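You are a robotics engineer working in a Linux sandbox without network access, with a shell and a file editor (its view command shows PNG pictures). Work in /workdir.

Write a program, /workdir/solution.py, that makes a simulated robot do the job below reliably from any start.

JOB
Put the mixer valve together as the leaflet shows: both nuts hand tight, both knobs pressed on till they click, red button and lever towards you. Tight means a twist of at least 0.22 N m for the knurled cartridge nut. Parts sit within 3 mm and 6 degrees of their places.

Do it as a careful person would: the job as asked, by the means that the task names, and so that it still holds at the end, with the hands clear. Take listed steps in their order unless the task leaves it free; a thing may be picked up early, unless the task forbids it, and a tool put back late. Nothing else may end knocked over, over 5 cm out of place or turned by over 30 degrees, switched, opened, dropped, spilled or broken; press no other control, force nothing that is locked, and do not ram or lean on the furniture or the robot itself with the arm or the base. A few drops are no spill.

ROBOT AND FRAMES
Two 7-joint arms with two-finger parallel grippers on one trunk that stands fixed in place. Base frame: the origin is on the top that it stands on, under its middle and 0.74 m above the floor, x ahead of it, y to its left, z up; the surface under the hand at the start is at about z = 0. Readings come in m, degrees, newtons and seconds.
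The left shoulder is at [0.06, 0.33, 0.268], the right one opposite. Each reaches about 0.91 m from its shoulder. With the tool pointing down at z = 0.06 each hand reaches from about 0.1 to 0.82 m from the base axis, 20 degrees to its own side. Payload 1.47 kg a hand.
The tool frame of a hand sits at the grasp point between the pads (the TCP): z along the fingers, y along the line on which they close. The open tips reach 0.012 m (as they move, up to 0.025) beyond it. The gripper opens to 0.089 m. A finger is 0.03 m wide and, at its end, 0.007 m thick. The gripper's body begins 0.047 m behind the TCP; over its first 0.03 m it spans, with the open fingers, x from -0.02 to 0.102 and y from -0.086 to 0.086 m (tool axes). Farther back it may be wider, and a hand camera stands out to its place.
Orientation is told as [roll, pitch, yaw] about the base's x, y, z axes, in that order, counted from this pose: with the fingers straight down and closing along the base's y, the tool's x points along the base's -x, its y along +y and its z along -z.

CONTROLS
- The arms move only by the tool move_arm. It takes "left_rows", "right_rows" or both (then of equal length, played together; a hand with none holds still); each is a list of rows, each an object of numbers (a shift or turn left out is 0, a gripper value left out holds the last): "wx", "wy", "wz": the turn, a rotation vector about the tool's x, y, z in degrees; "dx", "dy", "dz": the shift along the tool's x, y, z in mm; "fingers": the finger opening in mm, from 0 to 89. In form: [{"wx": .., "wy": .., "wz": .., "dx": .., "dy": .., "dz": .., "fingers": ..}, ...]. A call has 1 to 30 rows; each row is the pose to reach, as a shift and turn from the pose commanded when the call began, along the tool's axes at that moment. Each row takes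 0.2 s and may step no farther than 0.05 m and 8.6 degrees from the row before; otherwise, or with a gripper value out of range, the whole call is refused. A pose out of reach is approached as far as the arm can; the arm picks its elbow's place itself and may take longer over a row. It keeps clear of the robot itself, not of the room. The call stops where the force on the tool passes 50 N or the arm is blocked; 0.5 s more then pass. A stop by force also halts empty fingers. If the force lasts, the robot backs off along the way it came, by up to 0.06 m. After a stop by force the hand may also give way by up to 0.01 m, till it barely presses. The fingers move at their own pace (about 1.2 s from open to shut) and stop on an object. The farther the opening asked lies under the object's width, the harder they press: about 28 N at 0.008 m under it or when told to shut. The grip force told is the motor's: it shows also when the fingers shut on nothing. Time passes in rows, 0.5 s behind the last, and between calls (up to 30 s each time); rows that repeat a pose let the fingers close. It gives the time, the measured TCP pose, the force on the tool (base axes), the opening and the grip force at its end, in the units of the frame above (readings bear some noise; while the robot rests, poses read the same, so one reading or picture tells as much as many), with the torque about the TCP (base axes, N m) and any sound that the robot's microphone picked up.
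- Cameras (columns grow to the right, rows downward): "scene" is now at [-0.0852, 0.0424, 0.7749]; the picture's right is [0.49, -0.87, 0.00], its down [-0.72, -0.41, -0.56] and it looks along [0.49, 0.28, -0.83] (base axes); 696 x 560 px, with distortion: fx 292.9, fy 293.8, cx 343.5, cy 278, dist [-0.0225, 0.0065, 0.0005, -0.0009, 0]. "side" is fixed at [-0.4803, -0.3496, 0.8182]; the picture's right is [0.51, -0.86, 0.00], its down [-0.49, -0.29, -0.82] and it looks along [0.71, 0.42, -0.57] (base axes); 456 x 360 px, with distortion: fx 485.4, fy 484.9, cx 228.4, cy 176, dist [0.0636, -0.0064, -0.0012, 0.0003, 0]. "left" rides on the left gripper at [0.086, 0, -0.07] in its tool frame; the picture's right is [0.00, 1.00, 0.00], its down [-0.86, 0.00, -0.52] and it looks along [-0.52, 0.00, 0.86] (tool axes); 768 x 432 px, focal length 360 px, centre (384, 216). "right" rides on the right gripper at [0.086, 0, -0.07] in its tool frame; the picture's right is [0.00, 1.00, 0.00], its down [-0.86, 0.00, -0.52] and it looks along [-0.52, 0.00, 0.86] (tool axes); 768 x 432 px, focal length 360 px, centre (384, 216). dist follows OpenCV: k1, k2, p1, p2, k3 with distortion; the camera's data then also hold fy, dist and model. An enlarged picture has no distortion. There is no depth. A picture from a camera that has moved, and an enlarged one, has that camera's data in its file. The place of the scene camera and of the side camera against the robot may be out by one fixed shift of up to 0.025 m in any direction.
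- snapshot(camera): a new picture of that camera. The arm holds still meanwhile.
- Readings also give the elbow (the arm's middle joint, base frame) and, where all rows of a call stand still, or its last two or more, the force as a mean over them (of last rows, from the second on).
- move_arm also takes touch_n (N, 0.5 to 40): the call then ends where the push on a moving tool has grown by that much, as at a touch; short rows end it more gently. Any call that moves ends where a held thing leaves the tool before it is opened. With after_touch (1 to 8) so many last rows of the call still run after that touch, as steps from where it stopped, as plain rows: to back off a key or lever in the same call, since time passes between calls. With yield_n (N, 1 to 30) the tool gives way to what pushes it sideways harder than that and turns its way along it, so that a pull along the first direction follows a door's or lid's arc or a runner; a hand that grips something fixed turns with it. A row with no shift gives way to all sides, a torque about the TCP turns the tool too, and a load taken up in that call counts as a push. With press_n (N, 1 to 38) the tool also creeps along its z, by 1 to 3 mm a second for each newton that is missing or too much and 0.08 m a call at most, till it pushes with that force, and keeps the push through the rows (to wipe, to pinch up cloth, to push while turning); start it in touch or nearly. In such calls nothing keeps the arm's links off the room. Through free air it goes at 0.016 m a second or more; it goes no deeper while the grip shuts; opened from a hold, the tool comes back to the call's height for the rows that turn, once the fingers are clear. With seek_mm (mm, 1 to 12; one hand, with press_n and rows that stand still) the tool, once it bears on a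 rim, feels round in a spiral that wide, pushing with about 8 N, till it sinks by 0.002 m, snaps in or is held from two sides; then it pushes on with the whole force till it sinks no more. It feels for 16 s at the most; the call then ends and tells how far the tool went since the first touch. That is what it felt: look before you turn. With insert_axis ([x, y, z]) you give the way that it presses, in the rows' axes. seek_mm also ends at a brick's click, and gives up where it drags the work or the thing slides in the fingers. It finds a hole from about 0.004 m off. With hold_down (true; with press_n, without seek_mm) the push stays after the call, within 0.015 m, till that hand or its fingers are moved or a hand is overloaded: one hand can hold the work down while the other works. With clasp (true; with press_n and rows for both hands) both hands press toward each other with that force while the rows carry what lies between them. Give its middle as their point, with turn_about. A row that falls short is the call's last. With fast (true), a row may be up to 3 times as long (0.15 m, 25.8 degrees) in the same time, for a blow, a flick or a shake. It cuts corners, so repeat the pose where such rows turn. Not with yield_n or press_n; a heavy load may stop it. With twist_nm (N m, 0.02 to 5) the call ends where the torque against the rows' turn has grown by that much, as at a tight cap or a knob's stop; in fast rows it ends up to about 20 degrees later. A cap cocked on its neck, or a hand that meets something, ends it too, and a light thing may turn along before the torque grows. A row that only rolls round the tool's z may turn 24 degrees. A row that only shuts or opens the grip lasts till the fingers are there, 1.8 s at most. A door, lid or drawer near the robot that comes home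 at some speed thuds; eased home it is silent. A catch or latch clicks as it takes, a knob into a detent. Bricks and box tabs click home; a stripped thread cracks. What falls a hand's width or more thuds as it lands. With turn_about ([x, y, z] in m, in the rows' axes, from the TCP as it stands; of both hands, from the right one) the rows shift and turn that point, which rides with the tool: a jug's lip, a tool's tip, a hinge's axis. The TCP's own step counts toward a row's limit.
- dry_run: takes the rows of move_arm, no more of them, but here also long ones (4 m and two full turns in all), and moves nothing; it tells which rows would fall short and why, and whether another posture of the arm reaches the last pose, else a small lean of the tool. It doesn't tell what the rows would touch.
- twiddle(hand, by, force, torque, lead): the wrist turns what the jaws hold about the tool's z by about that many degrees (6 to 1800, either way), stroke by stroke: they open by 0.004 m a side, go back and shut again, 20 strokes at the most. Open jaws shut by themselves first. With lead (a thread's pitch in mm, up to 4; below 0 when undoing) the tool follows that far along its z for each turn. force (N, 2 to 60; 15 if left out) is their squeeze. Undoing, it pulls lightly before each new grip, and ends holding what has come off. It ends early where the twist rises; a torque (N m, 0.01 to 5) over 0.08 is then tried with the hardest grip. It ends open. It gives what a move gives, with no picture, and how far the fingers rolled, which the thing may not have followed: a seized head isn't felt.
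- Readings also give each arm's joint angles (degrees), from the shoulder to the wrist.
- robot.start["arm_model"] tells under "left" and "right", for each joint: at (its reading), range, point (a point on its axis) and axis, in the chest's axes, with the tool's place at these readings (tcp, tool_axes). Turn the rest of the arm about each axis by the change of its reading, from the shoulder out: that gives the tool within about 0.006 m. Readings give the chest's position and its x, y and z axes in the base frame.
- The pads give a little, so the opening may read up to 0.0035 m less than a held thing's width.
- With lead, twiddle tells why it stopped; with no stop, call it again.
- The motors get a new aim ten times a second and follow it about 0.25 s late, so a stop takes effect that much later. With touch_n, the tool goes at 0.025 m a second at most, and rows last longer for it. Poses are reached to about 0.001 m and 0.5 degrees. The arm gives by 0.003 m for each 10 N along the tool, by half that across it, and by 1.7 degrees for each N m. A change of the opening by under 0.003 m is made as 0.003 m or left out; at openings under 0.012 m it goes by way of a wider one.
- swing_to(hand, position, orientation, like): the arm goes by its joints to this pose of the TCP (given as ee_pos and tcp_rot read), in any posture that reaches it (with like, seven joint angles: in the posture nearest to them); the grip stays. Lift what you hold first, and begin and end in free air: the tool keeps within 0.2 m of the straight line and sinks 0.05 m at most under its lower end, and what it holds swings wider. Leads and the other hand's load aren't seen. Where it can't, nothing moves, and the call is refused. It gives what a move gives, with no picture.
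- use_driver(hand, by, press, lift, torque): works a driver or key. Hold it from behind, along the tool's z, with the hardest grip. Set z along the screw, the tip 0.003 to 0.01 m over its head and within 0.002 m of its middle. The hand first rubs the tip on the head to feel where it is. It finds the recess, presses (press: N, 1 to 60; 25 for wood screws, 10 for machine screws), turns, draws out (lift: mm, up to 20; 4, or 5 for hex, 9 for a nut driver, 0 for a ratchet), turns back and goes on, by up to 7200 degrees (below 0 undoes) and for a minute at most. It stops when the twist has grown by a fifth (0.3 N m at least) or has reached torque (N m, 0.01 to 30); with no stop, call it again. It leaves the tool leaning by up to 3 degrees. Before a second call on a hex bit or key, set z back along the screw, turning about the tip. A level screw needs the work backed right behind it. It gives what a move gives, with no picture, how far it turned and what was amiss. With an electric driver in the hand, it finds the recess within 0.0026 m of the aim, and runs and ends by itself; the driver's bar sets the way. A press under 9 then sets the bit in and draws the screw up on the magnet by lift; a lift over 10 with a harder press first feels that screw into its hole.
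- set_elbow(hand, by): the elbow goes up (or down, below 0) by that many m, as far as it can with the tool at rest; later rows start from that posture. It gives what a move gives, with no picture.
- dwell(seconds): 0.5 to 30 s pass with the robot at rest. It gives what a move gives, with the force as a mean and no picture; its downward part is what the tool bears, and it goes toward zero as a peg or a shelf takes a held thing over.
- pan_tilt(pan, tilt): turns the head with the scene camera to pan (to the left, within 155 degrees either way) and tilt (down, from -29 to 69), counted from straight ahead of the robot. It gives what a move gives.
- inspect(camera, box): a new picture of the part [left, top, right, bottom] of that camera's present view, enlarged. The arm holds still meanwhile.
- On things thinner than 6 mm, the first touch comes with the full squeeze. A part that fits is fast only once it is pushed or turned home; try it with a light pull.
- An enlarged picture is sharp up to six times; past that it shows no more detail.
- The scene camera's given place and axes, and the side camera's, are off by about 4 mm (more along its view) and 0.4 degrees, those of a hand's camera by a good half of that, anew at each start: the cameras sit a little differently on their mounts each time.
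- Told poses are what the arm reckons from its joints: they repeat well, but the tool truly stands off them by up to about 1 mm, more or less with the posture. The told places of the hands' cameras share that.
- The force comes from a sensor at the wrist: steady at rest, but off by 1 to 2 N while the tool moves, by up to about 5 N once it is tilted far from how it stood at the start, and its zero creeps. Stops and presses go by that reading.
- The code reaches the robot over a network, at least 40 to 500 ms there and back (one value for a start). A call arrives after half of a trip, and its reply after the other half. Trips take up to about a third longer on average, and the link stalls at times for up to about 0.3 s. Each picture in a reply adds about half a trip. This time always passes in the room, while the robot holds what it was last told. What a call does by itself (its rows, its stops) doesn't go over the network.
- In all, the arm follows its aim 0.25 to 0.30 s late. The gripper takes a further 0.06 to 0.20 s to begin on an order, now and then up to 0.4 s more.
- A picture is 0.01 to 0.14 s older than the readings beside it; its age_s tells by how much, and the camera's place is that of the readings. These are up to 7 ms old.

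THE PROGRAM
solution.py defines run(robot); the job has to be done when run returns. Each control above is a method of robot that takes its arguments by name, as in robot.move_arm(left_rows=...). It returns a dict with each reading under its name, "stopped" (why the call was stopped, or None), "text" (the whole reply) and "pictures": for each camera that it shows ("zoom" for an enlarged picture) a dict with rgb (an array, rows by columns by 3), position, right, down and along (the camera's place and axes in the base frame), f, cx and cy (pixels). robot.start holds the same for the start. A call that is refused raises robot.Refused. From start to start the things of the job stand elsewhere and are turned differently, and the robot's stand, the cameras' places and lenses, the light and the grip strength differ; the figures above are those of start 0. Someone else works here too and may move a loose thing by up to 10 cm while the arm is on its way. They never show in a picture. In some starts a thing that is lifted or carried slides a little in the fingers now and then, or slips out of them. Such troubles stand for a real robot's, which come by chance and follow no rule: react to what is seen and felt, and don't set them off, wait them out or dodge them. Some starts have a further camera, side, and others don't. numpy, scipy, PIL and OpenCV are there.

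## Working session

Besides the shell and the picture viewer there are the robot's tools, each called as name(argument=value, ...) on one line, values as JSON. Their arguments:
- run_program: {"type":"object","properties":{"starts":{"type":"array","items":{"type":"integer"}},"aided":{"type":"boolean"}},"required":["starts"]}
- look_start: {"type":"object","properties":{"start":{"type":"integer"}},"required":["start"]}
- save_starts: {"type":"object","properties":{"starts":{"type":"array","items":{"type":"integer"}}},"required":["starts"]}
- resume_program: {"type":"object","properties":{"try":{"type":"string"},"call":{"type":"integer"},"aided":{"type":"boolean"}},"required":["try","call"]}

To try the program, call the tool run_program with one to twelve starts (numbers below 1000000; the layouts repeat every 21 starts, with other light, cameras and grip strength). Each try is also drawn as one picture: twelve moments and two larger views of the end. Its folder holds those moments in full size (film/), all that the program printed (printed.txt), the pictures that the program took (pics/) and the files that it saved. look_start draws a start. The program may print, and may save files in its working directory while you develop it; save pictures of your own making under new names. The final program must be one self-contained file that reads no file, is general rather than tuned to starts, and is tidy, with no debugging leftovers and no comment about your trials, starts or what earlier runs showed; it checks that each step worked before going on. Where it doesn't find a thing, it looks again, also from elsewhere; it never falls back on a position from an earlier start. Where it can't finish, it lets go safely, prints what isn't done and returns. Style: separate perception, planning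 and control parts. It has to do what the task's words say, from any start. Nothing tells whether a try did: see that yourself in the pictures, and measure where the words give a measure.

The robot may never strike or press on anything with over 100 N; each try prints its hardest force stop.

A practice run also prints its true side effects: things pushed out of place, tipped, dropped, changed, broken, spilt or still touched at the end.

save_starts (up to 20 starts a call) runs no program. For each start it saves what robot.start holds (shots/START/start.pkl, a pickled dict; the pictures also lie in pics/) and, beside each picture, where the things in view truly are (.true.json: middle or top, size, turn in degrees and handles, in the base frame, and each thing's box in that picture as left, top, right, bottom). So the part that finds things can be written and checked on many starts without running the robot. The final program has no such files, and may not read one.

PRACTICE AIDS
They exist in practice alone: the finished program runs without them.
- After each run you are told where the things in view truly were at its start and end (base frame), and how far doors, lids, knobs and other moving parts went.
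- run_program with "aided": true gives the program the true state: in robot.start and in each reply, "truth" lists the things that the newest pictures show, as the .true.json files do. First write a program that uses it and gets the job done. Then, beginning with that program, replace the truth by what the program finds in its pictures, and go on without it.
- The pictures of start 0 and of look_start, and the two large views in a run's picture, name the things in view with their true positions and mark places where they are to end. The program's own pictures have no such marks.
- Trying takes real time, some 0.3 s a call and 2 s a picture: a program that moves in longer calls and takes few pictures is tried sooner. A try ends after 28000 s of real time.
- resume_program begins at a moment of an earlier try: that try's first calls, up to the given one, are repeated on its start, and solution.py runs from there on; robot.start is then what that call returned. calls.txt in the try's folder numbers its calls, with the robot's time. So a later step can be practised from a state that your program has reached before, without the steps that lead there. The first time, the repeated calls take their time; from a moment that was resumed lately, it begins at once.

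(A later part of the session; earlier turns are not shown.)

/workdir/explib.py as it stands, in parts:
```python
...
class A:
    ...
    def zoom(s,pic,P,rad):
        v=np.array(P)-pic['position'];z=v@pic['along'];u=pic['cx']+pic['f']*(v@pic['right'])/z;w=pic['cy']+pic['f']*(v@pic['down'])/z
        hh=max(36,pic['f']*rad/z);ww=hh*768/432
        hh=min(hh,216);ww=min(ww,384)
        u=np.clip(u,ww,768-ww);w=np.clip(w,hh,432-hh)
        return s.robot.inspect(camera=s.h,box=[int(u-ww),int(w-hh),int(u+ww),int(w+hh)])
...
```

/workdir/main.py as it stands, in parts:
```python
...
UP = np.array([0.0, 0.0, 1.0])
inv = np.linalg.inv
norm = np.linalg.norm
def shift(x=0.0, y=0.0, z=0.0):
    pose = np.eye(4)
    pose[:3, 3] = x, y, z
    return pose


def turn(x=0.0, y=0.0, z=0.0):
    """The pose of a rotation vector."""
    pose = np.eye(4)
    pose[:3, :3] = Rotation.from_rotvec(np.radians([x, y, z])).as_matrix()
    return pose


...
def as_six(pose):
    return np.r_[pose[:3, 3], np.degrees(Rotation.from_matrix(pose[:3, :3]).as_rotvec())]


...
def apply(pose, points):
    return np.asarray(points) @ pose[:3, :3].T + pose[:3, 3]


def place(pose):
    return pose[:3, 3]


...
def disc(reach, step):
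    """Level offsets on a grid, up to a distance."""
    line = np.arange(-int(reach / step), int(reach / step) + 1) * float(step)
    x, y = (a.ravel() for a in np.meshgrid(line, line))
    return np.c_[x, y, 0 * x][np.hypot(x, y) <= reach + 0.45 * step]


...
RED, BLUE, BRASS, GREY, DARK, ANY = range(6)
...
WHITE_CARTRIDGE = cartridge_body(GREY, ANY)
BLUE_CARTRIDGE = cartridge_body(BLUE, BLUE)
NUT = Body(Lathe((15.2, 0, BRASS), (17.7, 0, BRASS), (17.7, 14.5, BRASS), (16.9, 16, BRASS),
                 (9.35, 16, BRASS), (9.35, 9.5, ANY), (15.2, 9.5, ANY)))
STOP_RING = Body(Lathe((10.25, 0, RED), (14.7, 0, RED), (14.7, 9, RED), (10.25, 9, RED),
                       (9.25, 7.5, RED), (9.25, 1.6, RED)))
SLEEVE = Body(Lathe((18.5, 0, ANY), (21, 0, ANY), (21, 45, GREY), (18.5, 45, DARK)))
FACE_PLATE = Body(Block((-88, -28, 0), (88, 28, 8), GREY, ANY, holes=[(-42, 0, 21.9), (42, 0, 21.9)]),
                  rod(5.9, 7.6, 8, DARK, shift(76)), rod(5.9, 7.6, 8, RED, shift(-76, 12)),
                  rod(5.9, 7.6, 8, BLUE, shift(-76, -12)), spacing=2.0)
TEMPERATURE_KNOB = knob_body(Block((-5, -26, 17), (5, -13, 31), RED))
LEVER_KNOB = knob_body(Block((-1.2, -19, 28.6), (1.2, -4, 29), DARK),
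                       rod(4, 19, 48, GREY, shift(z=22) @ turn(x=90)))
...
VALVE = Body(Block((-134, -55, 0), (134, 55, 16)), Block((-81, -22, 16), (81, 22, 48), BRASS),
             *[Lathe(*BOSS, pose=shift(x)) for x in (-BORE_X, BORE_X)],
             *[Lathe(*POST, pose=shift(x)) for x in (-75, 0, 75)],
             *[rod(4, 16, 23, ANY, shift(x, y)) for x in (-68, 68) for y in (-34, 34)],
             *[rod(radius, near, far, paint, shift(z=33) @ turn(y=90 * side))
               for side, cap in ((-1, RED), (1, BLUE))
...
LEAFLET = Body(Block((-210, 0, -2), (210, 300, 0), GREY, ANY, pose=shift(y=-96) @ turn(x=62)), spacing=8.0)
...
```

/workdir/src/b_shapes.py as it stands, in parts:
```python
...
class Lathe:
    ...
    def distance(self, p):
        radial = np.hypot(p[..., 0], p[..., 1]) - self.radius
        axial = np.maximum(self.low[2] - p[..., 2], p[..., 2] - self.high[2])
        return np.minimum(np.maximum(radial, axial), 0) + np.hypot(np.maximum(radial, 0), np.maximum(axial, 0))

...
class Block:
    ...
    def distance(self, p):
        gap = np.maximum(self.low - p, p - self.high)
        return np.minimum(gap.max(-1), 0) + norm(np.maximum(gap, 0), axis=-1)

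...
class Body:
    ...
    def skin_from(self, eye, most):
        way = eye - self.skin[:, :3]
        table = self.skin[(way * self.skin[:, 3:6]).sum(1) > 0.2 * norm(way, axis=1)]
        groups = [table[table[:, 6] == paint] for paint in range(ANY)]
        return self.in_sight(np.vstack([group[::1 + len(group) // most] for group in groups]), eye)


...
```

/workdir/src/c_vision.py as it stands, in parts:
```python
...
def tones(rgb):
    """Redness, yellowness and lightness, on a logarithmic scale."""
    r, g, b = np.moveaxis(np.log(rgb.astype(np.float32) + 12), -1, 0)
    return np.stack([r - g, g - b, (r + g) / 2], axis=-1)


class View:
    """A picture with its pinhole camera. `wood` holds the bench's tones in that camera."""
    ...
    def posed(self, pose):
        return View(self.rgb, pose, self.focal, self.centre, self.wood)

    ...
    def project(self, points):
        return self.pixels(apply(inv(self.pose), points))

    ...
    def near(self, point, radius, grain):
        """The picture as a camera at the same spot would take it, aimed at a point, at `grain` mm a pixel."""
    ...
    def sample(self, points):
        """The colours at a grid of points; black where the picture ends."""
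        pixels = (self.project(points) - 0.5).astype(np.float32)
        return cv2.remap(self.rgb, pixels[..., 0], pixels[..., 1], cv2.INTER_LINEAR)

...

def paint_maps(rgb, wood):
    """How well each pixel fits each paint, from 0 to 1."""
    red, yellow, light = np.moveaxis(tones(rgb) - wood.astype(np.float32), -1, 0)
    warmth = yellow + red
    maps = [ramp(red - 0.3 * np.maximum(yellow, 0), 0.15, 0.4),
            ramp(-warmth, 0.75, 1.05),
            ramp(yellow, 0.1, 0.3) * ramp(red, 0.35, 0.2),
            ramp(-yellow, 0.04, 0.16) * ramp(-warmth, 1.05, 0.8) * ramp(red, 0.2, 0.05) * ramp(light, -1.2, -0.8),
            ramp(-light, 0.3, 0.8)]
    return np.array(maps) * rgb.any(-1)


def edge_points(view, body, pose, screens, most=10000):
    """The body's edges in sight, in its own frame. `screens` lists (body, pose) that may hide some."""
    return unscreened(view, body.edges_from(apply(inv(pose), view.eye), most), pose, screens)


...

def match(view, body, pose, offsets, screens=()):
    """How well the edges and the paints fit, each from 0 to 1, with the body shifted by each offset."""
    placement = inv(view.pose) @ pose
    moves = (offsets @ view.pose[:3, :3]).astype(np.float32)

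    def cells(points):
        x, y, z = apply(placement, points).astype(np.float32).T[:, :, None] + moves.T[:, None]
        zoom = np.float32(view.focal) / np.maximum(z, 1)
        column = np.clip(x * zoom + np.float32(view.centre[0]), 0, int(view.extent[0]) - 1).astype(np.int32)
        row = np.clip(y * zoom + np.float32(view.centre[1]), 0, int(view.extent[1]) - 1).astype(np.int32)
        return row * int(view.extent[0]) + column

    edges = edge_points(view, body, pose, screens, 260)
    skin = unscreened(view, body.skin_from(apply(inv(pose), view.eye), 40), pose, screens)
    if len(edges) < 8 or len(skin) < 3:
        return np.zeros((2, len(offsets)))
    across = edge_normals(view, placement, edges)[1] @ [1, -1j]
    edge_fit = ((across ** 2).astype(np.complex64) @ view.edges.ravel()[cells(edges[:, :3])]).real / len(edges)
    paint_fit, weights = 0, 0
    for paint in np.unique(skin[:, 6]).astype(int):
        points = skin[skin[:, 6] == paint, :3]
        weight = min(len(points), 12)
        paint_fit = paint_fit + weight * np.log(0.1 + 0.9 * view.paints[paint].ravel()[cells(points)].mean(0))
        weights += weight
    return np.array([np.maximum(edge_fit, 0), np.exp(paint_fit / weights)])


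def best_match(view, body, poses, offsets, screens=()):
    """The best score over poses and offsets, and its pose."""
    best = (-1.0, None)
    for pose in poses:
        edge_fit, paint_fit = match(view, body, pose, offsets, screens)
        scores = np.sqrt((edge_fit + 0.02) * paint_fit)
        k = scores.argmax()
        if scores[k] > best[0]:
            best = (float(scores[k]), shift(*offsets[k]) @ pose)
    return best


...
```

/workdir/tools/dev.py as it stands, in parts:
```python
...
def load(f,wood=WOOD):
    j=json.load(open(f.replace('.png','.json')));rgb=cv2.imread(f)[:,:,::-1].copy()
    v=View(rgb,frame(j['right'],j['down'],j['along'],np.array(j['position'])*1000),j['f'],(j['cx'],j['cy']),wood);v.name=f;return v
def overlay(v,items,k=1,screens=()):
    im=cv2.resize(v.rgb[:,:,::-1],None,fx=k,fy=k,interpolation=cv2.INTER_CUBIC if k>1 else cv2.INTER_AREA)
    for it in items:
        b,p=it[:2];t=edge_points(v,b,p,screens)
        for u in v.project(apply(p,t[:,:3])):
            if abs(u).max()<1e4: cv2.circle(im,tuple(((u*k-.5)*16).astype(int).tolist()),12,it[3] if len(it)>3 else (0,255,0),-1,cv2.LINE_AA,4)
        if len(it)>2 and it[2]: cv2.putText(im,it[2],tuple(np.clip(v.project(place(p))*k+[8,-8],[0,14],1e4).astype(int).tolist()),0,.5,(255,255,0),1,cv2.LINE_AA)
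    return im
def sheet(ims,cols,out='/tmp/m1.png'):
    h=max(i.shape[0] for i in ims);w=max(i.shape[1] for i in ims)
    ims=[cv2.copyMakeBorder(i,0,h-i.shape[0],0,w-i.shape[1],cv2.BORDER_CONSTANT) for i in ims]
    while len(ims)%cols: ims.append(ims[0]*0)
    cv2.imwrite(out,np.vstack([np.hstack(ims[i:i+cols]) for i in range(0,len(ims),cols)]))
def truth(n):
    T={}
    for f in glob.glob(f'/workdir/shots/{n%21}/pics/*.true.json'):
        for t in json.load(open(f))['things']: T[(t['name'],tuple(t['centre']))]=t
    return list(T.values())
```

View /tmp/m1.png

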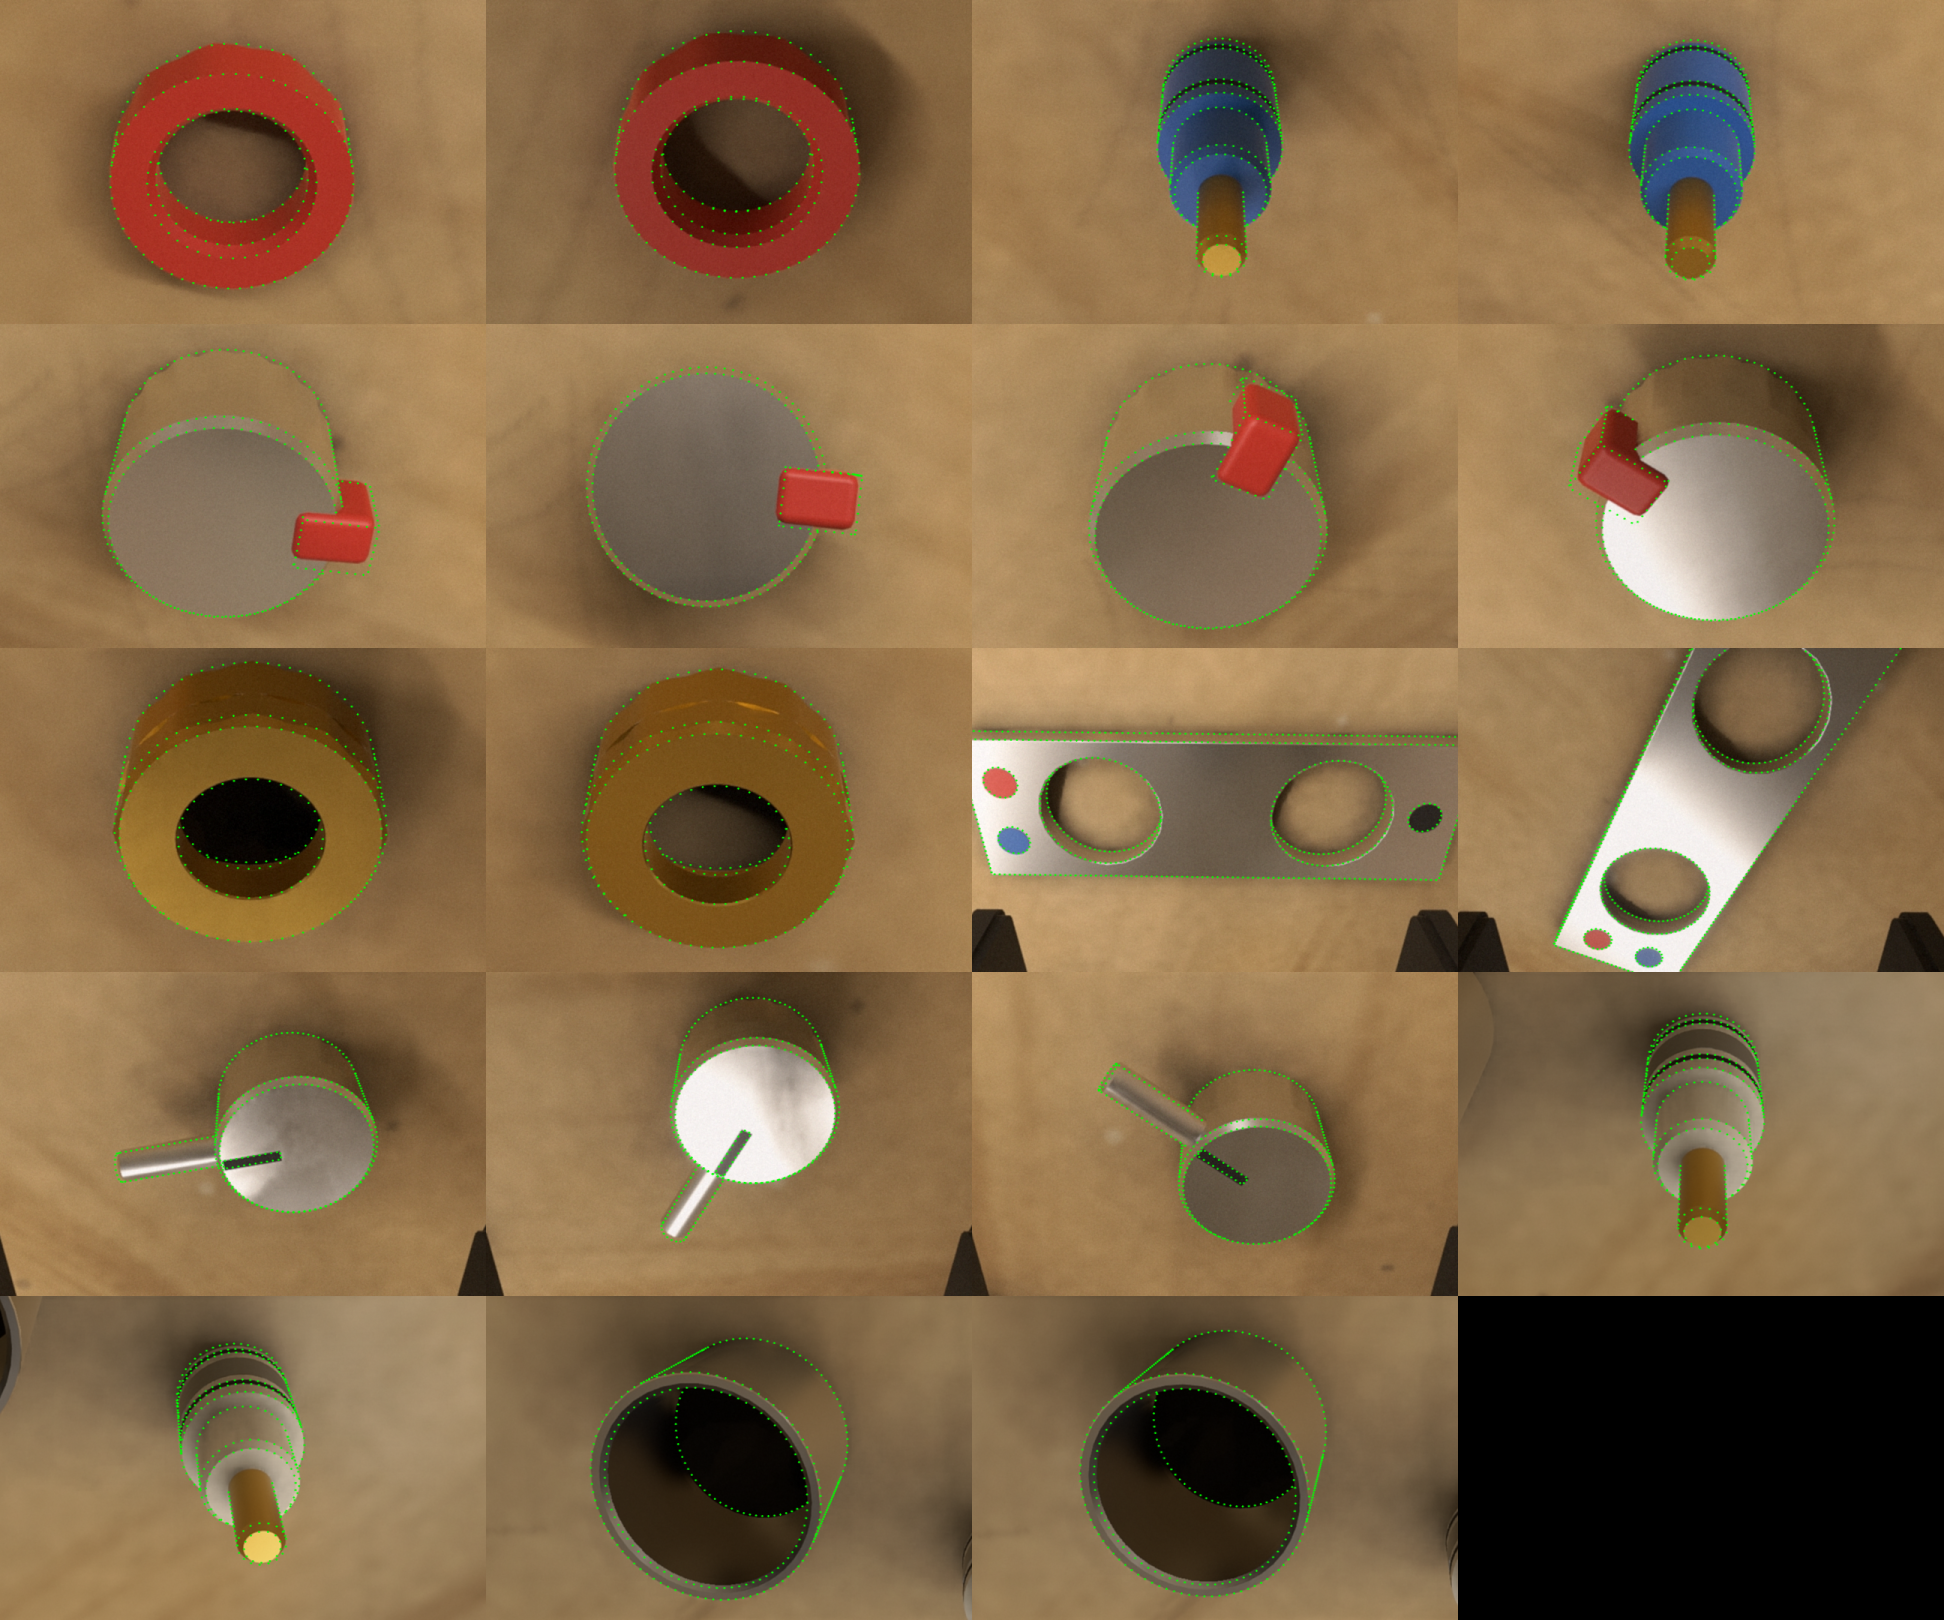

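```bash
cd /workdir/src && cat > d_find.py <<'EOF'
# =============================================================================
# Perception: finding the valve, its surroundings and the loose parts
# =============================================================================


@dataclass(eq=False)
class Kind:
    """A sort of part: how it looks and how it is held."""
    name: str
    body: Body
    count: int
    key: tuple  # the paint that gives it away: (paint, height, blob radius)
    turns: int  # how many turns about the upright look different
    width: float  # across the grip
    tips: float  # height of the finger tips on the part


WHITE = Kind("white thermostatic cartridge", WHITE_CARTRIDGE, 1, (GREY, 32, 7), 1, 18.0, 29.0)
FLOW = Kind("blue flow cartridge", BLUE_CARTRIDGE, 1, (BLUE, 24, 8), 1, 18.0, 29.0)
NUTS = Kind("cartridge nut", NUT, 2, (BRASS, 13, 12), 1, 35.0, 5.5)
RING = Kind("red stop ring", STOP_RING, 1, (RED, 7, 10), 1, 29.6, 2.0)
SLEEVES = Kind("chrome sleeve", SLEEVE, 2, (DARK, 45, 12), 1, 42.3, 27.0)
PLATE = Kind("face plate", FACE_PLATE, 1, (GREY, 10, 30), 40, 56.0, 2.0)
KNOB = Kind("temperature knob", TEMPERATURE_KNOB, 1, (GREY, 29, 12), 18, 41.4, 10.0)
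LEVER = Kind("lever knob", LEVER_KNOB, 1, (GREY, 29, 12), 24, 41.4, 10.0)
KINDS = (WHITE, FLOW, NUTS, RING, SLEEVES, PLATE, KNOB, LEVER)


@dataclass(eq=False)
class Part:
    kind: Kind
    pose: np.ndarray
    score: float = 0.0

    @property
    def middle(self):
        return apply(self.pose, self.kind.body.middle)


def level_grid(pose, half_x, half_y, step, height=0.0):
    x, y = np.meshgrid(np.arange(-half_x, half_x + 1, step), np.arange(-half_y, half_y + 1, step))
    return apply(pose, np.dstack([x, y, np.full(x.shape, height)]).astype(float))


def wood_tones(view, points):
    """The bench's tones, from points of which most lie on bare wood."""
    rgb = view.sample(points).reshape(-1, 3)
    shades = tones(rgb[rgb.any(1)])
    return np.median(shades[shades[:, 1] > np.percentile(shades[:, 1], 20)], axis=0)


def blobs(view, grid, key, allowed, most):
    """The points of a grid where a paint is densest."""
    paint, height, radius = key
    points = grid + height * UP
    step = norm(grid[0, 1] - grid[0, 0])
    amount = paint_maps(view.sample(points), view.wood)[paint] * allowed
    density = cv2.GaussianBlur(amount, (0, 0), 0.7 * radius / step)
    density -= 0.6 * cv2.GaussianBlur(amount, (0, 0), 2.0 * radius / step)
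    peaks = (density >= cv2.dilate(density, np.ones((int(radius / step) * 2 + 3,) * 2))) & (density > 0.05)
    return grid[peaks][np.argsort(-density[peaks])[:most]]


def turned(pose, angles, about=(0, 0, 0)):
    """The pose turned about the upright through one of its points."""
    pivot = apply(pose, about)
    return [shift(*pivot) @ turn(z=angle) @ shift(*-pivot) @ pose for angle in angles]


def find_valve(view):
    """The valve's score and pose in a wide picture."""
    grid = level_grid(shift(380), 400, 600, 4)
    best = (0.0, None)
    for spot in blobs(view, grid, (BRASS, 45, 35), 1, 3):
        coarse = view.near(spot, 200, 3.5)
        _, pose = best_match(coarse, VALVE, turned(shift(*spot), range(0, 360, 8)), disc(30, 5), most=90)
        fine = view.near(spot, 200, 1.3)
        best = max(best, best_match(fine, VALVE, turned(pose, np.arange(-6, 7, 1.5)), disc(9, 1.5)), key=lambda b: b[0])
    return best


def find_leaflet(view, valve):
    """The score and pose of the leaflet, which stands behind the valve."""
    pose = valve @ shift(y=230)
    for grain, span, reach in ((8.0, 36, 220), (4.0, 6, 30), (1.6, 2, 8)):
        angles = np.arange(-span, span + 0.1, grain / 2)
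        score, pose = best_match(view.near(place(pose) + 130 * UP, 300 + reach, grain), LEAFLET,
                                 turned(pose, angles), disc(reach, 1.2 * grain))
    return score, pose


def find_wall(view, valve, leaflet):
    """A pose on the bench's back edge with y into the wall; just behind the leaflet if no edge shows."""
    behind = apply(inv(valve) @ leaflet, [[-210, 90, 0], [210, 90, 0]])[:, 1].max()
    best = (0.012, valve @ shift(y=behind))
    for angle in np.arange(-8, 9):
        band = valve @ shift(y=behind + 110) @ turn(z=angle)
        rgb = view.sample(level_grid(band, 620, 140, 3))
        shades = cv2.blur(tones(rgb)[..., 1], (15, 1))
        fall = np.where(rgb[:-4].any(-1) & rgb[4:].any(-1), shades[:-4] - shades[4:], 0)
        strength = np.clip(fall, -0.1, 0.1).mean(1)
        if strength.max() > best[0]:
            best = (strength.max(), band @ shift(y=3 * (strength.argmax() + 2) - 140))
    return best[1]


def locate(view, kind, stance, spot, reach, turns, screens=()):
    """The best fit of a part in a given stance, with its middle within reach of a spot on the bench."""
    body = kind.body
    middle = apply(stance, body.middle)
    pose = shift(spot[0] - middle[0], spot[1] - middle[1]) @ stance
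    centre = apply(pose, body.middle)
    grain = max(1.4, body.size / 35) if turns > 1 else 1.2
    coarse = view.near(centre, body.size + reach + 4, grain)
    _, pose = best_match(coarse, body, turned(pose, np.arange(turns) * 360 / turns, body.middle),
                         disc(reach, 1.5 * grain), screens, most=110)
    fine = view.near(centre, body.size + reach + 4, max(0.8, 0.9 / view.density(centre)))
    angles = np.linspace(-1, 1, 5) * 200 / turns if turns > 1 else [0]
    score, pose = best_match(fine, body, turned(pose, angles, body.middle), disc(2.5 * grain, 0.8), screens)
    return Part(kind, pose, score)


def overlap(a, b):
    """Whether two parts claim the same room."""
    return any(p.kind.body.distance(apply(inv(p.pose), q.middle)) < 5 for p, q in ((a, b), (b, a)))


def find_parts(view, kinds, grid, allowed, least):
    """The upright parts that a picture shows on the allowed points of a grid, best first."""
    found = []
    for kind in kinds:
        for spot in blobs(view, grid, kind.key, allowed, 6 if kind.key[0] == GREY else 3 + kind.count):
            found.append(locate(view, kind, shift(), spot, 30 if kind is PLATE else 20, kind.turns))
    kept = []
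    for part in sorted(found, key=lambda p: -p.score):
        if part.score > least and not any(overlap(part, other) for other in kept):
            kept.append(part)
    return kept

EOF
python - <<'EOF'
s=open('/workdir/src/c_vision.py').read()
s=s.replace("def match(view, body, pose, offsets, screens=()):","def match(view, body, pose, offsets, screens=(), most=260):")
s=s.replace("edge_points(view, body, pose, screens, 260)","edge_points(view, body, pose, screens, most)")
s=s.replace("view.eye), 40), pose","view.eye), most // 6), pose")
s=s.replace("def best_match(view, body, poses, offsets, screens=()):","def best_match(view, body, poses, offsets, screens=(), most=260):")
s=s.replace("match(view, body, pose, offsets, screens)\n","match(view, body, pose, offsets, screens, most)\n")
s=s.replace('''def paint_maps(rgb, wood):''','''def stitch(tiles, focal):
    """One view from enlarged parts of a camera's picture."""
    low = np.min([-t.centre * focal / t.focal for t in tiles], axis=0)
    high = np.max([(t.extent - t.centre) * focal / t.focal for t in tiles], axis=0)
    width, height = np.ceil(high - low).astype(int)
    rgb = np.zeros((height, width, 3), np.uint8)
    for tile in tiles:
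        k = focal / tile.focal
        warp = np.c_[k * np.eye(2), k * (0.5 - tile.centre) - low - 0.5]
        cv2.warpAffine(tile.rgb, warp, (width, height), rgb, borderMode=cv2.BORDER_TRANSPARENT)
    return View(rgb, tiles[0].pose, focal, -low, tiles[0].wood)


def paint_maps(rgb, wood):''')
open('/workdir/src/c_vision.py','w').write(s)
EOF
cat > /tmp/t2.py <<'EOF'
import sys;sys.path.insert(0,'/workdir/tools')
from dev import *
ims=[]
for n in (1,6,11,17):
    T=[load(f) for f in sorted(glob.glob(f'/workdir/runs/013_start{n}/pics/*zoom.png'))]
    t=time.time()
    v=stitch(T,T[4].focal);v.wood=wood_tones(v,level_grid(shift(230),150,250,5));print(n,v.wood)
    s,V=find_valve(v);t1=time.time();s2,L=find_leaflet(v,V);W=find_wall(v,V,L);t2=time.time()
    tl=[t for t in truth(n) if t['name']=='leaflet'][0]
    print(' valve',round(s,2),as_six(V),'leaf',round(s2,2),as_six(L),tl['centre'],tl['yaw'],'wall',as_six(inv(V)@W),t1-t,t2-t1)
    g=level_grid(V@shift(y=-50),500,330,2.5)
    loc=apply(inv(V),g)
    al=~((abs(loc[...,0])<140)&(abs(loc[...,1])<55))&(apply(inv(L),g)[...,1]<-96)|(abs(apply(inv(L),g)[...,0])>260)&~((abs(loc[...,0])<140)&(abs(loc[...,1])<55))
    P=find_parts(v,KINDS,g,al,.2);print(' t',time.time()-t2)
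    for p in P:
        d=min((norm(np.array(t['centre'][:2])*1000-p.middle[:2]),t['name']) for t in truth(n))
        print('   %-30s %.2f %s'%(p.kind.name,p.score,'OK %.0f'%d[0] if p.kind.name in d[1] and d[0]<35 else 'x  %.0f %s'%d))
    im=overlay(v,[(VALVE,V),(LEAFLET,L)]+[(p.kind.body,p.pose,'%s %.2f'%(p.kind.name.split()[-1][:3],p.score)) for p in P])
    a,b=v.project(apply(W,[[-500,0,0],[500,0,0]])).astype(int);cv2.line(im,tuple(a.tolist()),tuple(b.tolist()),(255,0,255),1)
    c=v.project(place(V)).astype(int);ims.append(im[max(0,c[1]-400):c[1]+450,max(0,c[0]-480):c[0]+480])
sheet(ims,2)
EOF
python /tmp/t2.py
```

```text
1 [0.2  0.37 4.84]
 valve 0.72 [ 368.  -184.5    0.     0.     0.   -45. ] leaf 0.72 [546.95  -2.67   0.     0.     0.   -49.  ] [0.523, 0.001, 0.133] -49.0 wall [  0.   404.55   0.     0.     0.     0.  ] 1.1377146244049072 0.25440335273742676
 t 1.6364543437957764
   cartridge nut                  0.95 OK 18
   red stop ring                  0.93 OK 15
   cartridge nut                  0.93 OK 23
   chrome sleeve                  0.84 OK 23
   chrome sleeve                  0.83 OK 17
   blue flow cartridge            0.77 OK 17
   temperature knob               0.75 OK 17
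   lever knob                     0.74 OK 25
   white thermostatic cartridge   0.67 OK 27
   chrome sleeve                  0.47 x  200 chrome sleeve
   chrome sleeve                  0.46 x  239 chrome sleeve
   chrome sleeve                  0.40 x  69 blue flow cartridge
   face plate                     0.35 x  196 blue flow cartridge
   lever knob                     0.30 x  89 leaflet
   temperature knob               0.29 x  129 leaflet
   lever knob                     0.28 x  115 red stop ring
   face plate                     0.27 x  44 chrome face plate
   cartridge nut                  0.22 x  76 white thermostatic cartridge
6 [0.18 0.33 5.18]
 valve 0.73 [ 400.   127.     0.    -0.    -0.  -134.5] leaf 0.7 [ 600.53    5.15    0.     -0.     -0.   -121.7 ] [0.583, 0.025, 0.133] -122.0 wall [  0.   407.72   0.     0.     0.     0.  ] 1.1790595054626465 0.2393033504486084
 t 1.5022163391113281
   red stop ring                  0.95 OK 11
   cartridge nut                  0.91 OK 14
   cartridge nut                  0.89 OK 20
   chrome sleeve                  0.85 OK 11
   face plate                     0.83 OK 11
   lever knob                     0.80 OK 14
   temperature knob               0.77 OK 10
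   blue flow cartridge            0.75 OK 13
   white thermostatic cartridge   0.72 OK 17
   chrome sleeve                  0.65 OK 18
   face plate                     0.37 x  233 chrome sleeve
   chrome sleeve                  0.35 x  245 red stop ring
   red stop ring                  0.30 x  54 knurled cartridge nut
   temperature knob               0.30 x  107 leaflet
   chrome sleeve                  0.29 x  136 red stop ring
   lever knob                     0.29 x  155 knurled cartridge nut
   chrome sleeve                  0.28 x  28 blue flow cartridge
   lever knob                     0.26 x  154 chrome face plate
   lever knob                     0.25 x  84 knurled cartridge nut
   blue flow cartridge            0.23 x  65 lever knob
   face plate                     0.21 x  213 chrome face plate
11 [0.16 0.38 4.88]
 valve 0.68 [383.5 196.    0.    0.    0.  -89.5] leaf 0.63 [645.17 227.77   0.    -0.    -0.   -97.5 ] [0.624, 0.215, 0.133] -96.0 wall [ -1.55 401.3    0.     0.     0.    -1.  ] 1.07149338722229 0.2127237319946289
 t 1.5411295890808105
   cartridge nut                  0.92 OK 23
   cartridge nut                  0.90 OK 11
   chrome sleeve                  0.84 OK 12
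   temperature knob               0.82 OK 16
   lever knob                     0.75 OK 15
   white thermostatic cartridge   0.74 OK 14
   face plate                     0.71 OK 22
   cartridge nut                  0.44 x  168 chrome face plate
   chrome sleeve                  0.43 x  121 white thermostatic cartridge
   chrome sleeve                  0.39 x  191 white thermostatic cartridge
   chrome sleeve                  0.34 x  193 white thermostatic cartridge
   red stop ring                  0.33 x  116 knurled cartridge nut
   blue flow cartridge            0.33 OK 26
   lever knob                     0.29 x  111 lever knob
   lever knob                     0.29 x  182 knurled cartridge nut
   lever knob                     0.28 x  108 leaflet
   lever knob                     0.28 x  94 leaflet
   temperature knob               0.26 x  95 leaflet
   face plate                     0.24 x  255 blue flow cartridge
   face plate                     0.22 x  261 knurled cartridge nut
   blue flow cartridge            0.20 x  92 chrome face plate
17 [0.25 0.38 5.  ]
 valve 0.73 [ 260.5   80.5    0.    -0.    -0.  -134.5] leaf 0.65 [ 502.31  -52.87    0.     -0.     -0.   -126.9 ] [0.486, -0.051, 0.133] -127.0 wall [ -3.72 422.03   0.     0.     0.    -3.  ] 1.1114246845245361 0.20095348358154297
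 t 1.4694373607635498
   red stop ring                  0.95 OK 13
   cartridge nut                  0.88 OK 7
   cartridge nut                  0.87 OK 9
   lever knob                     0.85 OK 12
   chrome sleeve                  0.83 OK 10
   chrome sleeve                  0.82 OK 14
   temperature knob               0.79 OK 14
   blue flow cartridge            0.77 OK 14
   white thermostatic cartridge   0.74 OK 8
   face plate                     0.64 OK 16
   lever knob                     0.50 x  62 chrome face plate
   chrome sleeve                  0.41 x  257 lever knob
   chrome sleeve                  0.34 x  13 blue flow cartridge
   face plate                     0.30 x  80 lever knob
   red stop ring                  0.28 x  80 red stop ring
   chrome sleeve                  0.28 x  241 temperature knob
   lever knob                     0.28 x  80 red stop ring
   lever knob                     0.26 x  239 temperature knob
   white thermostatic cartridge   0.25 x  90 knurled cartridge nut
   blue flow cartridge            0.22 x  61 chrome face plate
```

View /tmp/m1.png

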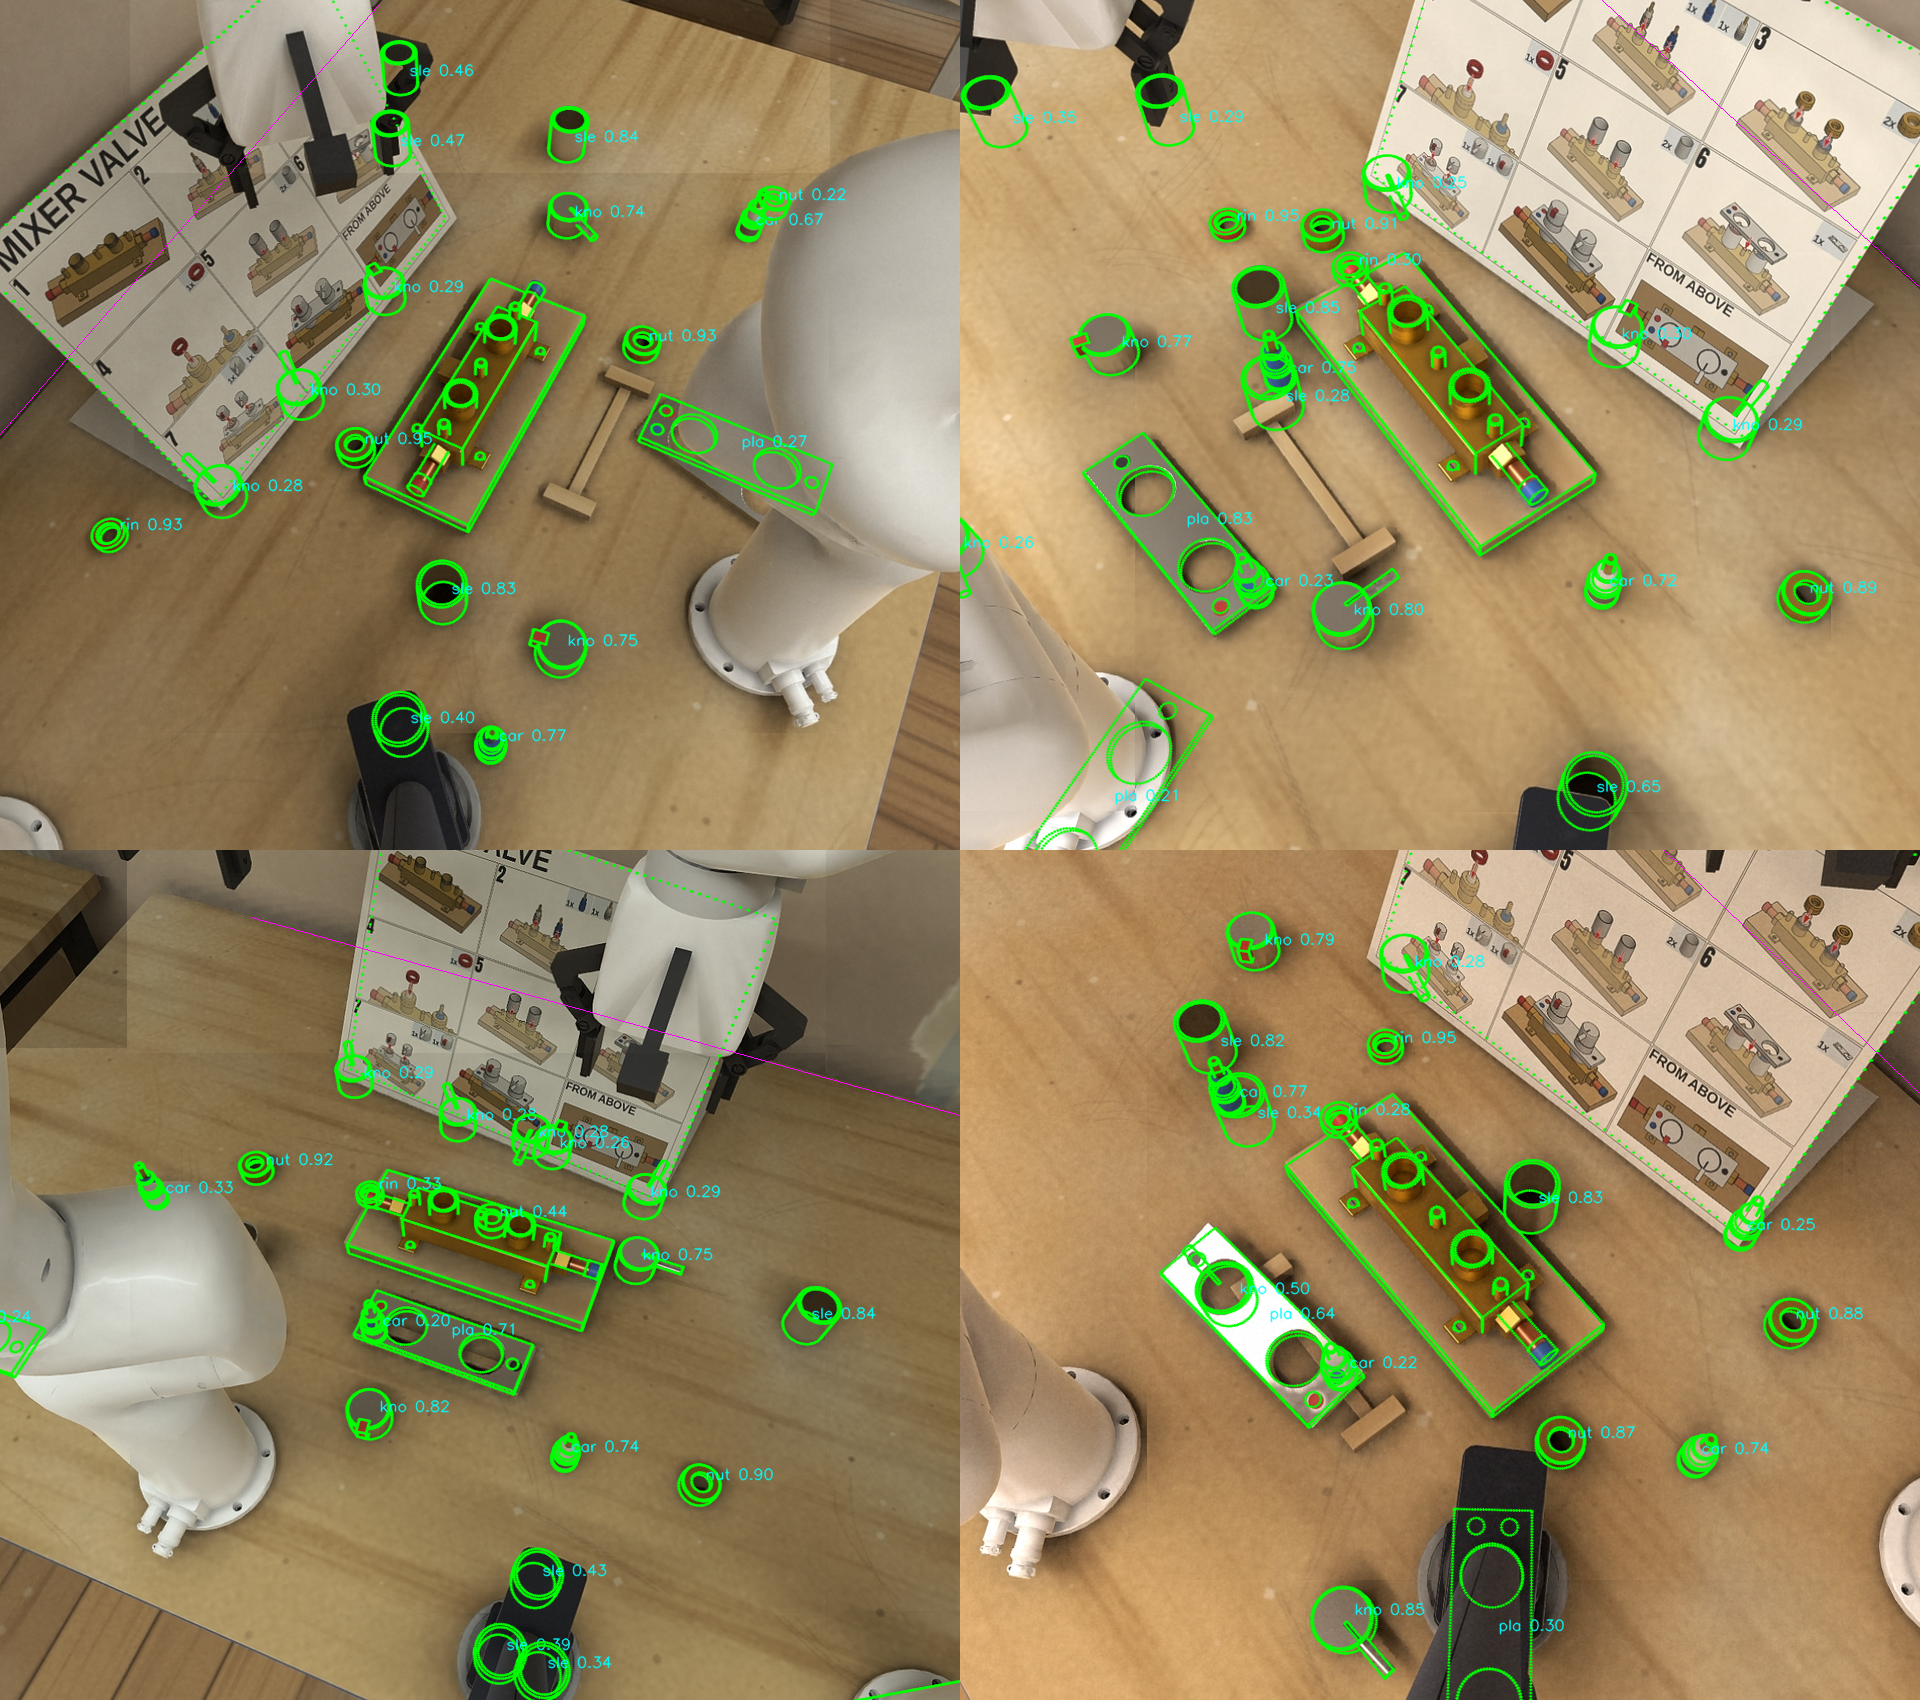

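```bash
cat > /tmp/t3.py <<'EOF'
import sys;sys.path.insert(0,'/workdir/tools')
from dev import *
from scipy.optimize import least_squares,minimize
data=[];st={}
for n in (1,6,11,17):
    T=[load(f) for f in sorted(glob.glob(f'/workdir/runs/013_start{n}/pics/*zoom.png'))]
    v=stitch(T,T[4].focal);v.wood=wood_tones(v,level_grid(shift(230),150,250,5))
    s,V=find_valve(v);g=level_grid(V@shift(y=-50),500,330,2.5)
    P=find_parts(v,KINDS,g,1,.62);A=[];B=[]
    for p in P:
        d=min((norm(np.array(t['centre'][:2])*1000-p.middle[:2]),tuple(t['centre'])) for t in truth(n) if p.kind.name in t['name'])
        if p.kind not in(PLATE,) and d[0]<40:A.append(v.project(p.middle));B.append(np.array(d[1])*1000)
        sk=p.kind.body.skin_from(apply(inv(p.pose),v.eye),200)
        for c in np.unique(sk[:,6]):
            t=tones(v.sample(apply(p.pose,sk[sk[:,6]==c,:3])[None]))[0]-v.wood
            st.setdefault((p.kind.name,int(c)),[]).append(np.median(t,0))
    r=least_squares(lambda x:(v.posed(shift(*x[:3])@v.pose@turn(*x[3:])).project(np.array(B))-A).ravel().tolist()+list(x[3:]/.3),np.zeros(6))
    print(n,r.x,abs(r.fun).max());v=v.posed(shift(*r.x[:3])@v.pose@turn(*r.x[3:]))
    s,V=find_valve(v);print(as_six(V))
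    tl=[t for t in truth(n) if t['name']=='leaflet'][0];L=shift(*np.array(tl['centre'][:2])*1000)@turn(z=tl['yaw'])
    data.append((v,L,V))
for k,a in st.items():print(k,*np.array(a)[:5])
ims=[]
for v,L,V in data:
    ims.append(v.sample(level_grid(L@shift(y=-96)@turn(x=62)@shift(y=150),240,180,.6))[::-1,:,::-1].copy())
    cv2.rectangle(ims[-1],(50,50),(750,550),(0,255,0),1)
sheet(ims,2)
sheet([v.sample(level_grid(V@shift(y=-50),200,130,.5,z))[::-1,:,::-1].copy() for v,L,V in data[1:2]+data[3:] for z in (12,)],2,'/tmp/m2.png')
EOF
python /tmp/t3.py
```

```text
1 [-8.88  9.28 -8.54 -0.03 -0.2   0.36] 1.19447098181422
[ 354. -169.    0.    0.    0.  -45.]
6 [  1.58  14.71 -12.32   0.11  -0.06   0.35] 1.4685005620896163
[ 395.5  142.     0.    -0.    -0.  -134.5]
11 [  4.04  -9.9  -10.01  -0.14   0.28  -0.12] 0.9349051670712925
[381.  180.    0.    0.    0.  -89.5]
17 [ -1.23 -10.04 -10.53   0.08  -0.07  -0.21] 0.8068025155928353
[ 255.    71.     0.    -0.    -0.  -134.5]
('cartridge nut', 2) [ 0.09  0.45 -0.42] [ 0.09  0.43 -0.28] [ 0.11  0.49 -0.38] [ 0.11  0.49 -0.33] [ 0.11  0.48 -0.4 ]
('red stop ring', 0) [ 0.78 -0.12 -0.49] [ 0.82 -0.07 -0.49] [ 0.82 -0.07 -0.45]
('chrome sleeve', 3) [-0.11 -0.19 -0.02] [-0.1  -0.21 -0.46] [-0.09 -0.19 -0.29] [-0.1  -0.19 -0.66] [-0.1  -0.23 -0.04]
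('chrome sleeve', 4) [-0.02 -0.   -0.86] [ 0.02  0.05 -0.75] [ 0.01  0.03 -0.9 ] [ 0.02  0.04 -0.91] [-0.01 -0.   -0.89]
('blue flow cartridge', 1) [-0.54 -0.79 -0.68] [-0.49 -0.73 -0.86] [-0.46 -0.69 -0.78]
('blue flow cartridge', 2) [ 0.03  0.21 -0.31] [ 0.09  0.33 -0.45] [ 0.08  0.32 -0.38]
('temperature knob', 0) [ 0.67 -0.17 -0.28] [ 0.62 -0.11 -0.35] [ 0.72 -0.13 -0.3 ] [ 0.69 -0.06 -0.35]
('temperature knob', 3) [-0.12 -0.22 -0.23] [-0.1  -0.2  -0.31] [-0.1  -0.22 -0.29] [-0.1  -0.19 -0.11]
('lever knob', 3) [-0.11 -0.2  -0.14] [-0.1  -0.21 -0.3 ] [-0.08 -0.2  -0.06] [-0.12 -0.23 -0.08]
('lever knob', 4) [-0.11 -0.16 -0.83] [-0.1  -0.24 -1.01] [-0.06 -0.17 -1.  ] [-0.14 -0.25 -0.77]
('white thermostatic cartridge', 2) [ 0.06  0.37 -0.11] [ 0.07  0.29 -0.26] [ 0.06  0.26 -0.19] [ 0.06  0.23 -0.15]
('white thermostatic cartridge', 3) [-0.11 -0.19  0.16] [-0.12 -0.21  0.16] [-0.13 -0.23  0.24] [-0.13 -0.21  0.22]
('face plate', 0) [ 0.65 -0.23 -0.17]
('face plate', 1) [-0.49 -0.74 -0.39]
('face plate', 3) [-0.25 -0.37  0.58]
('face plate', 4) [-0.23 -0.36  0.34]
```

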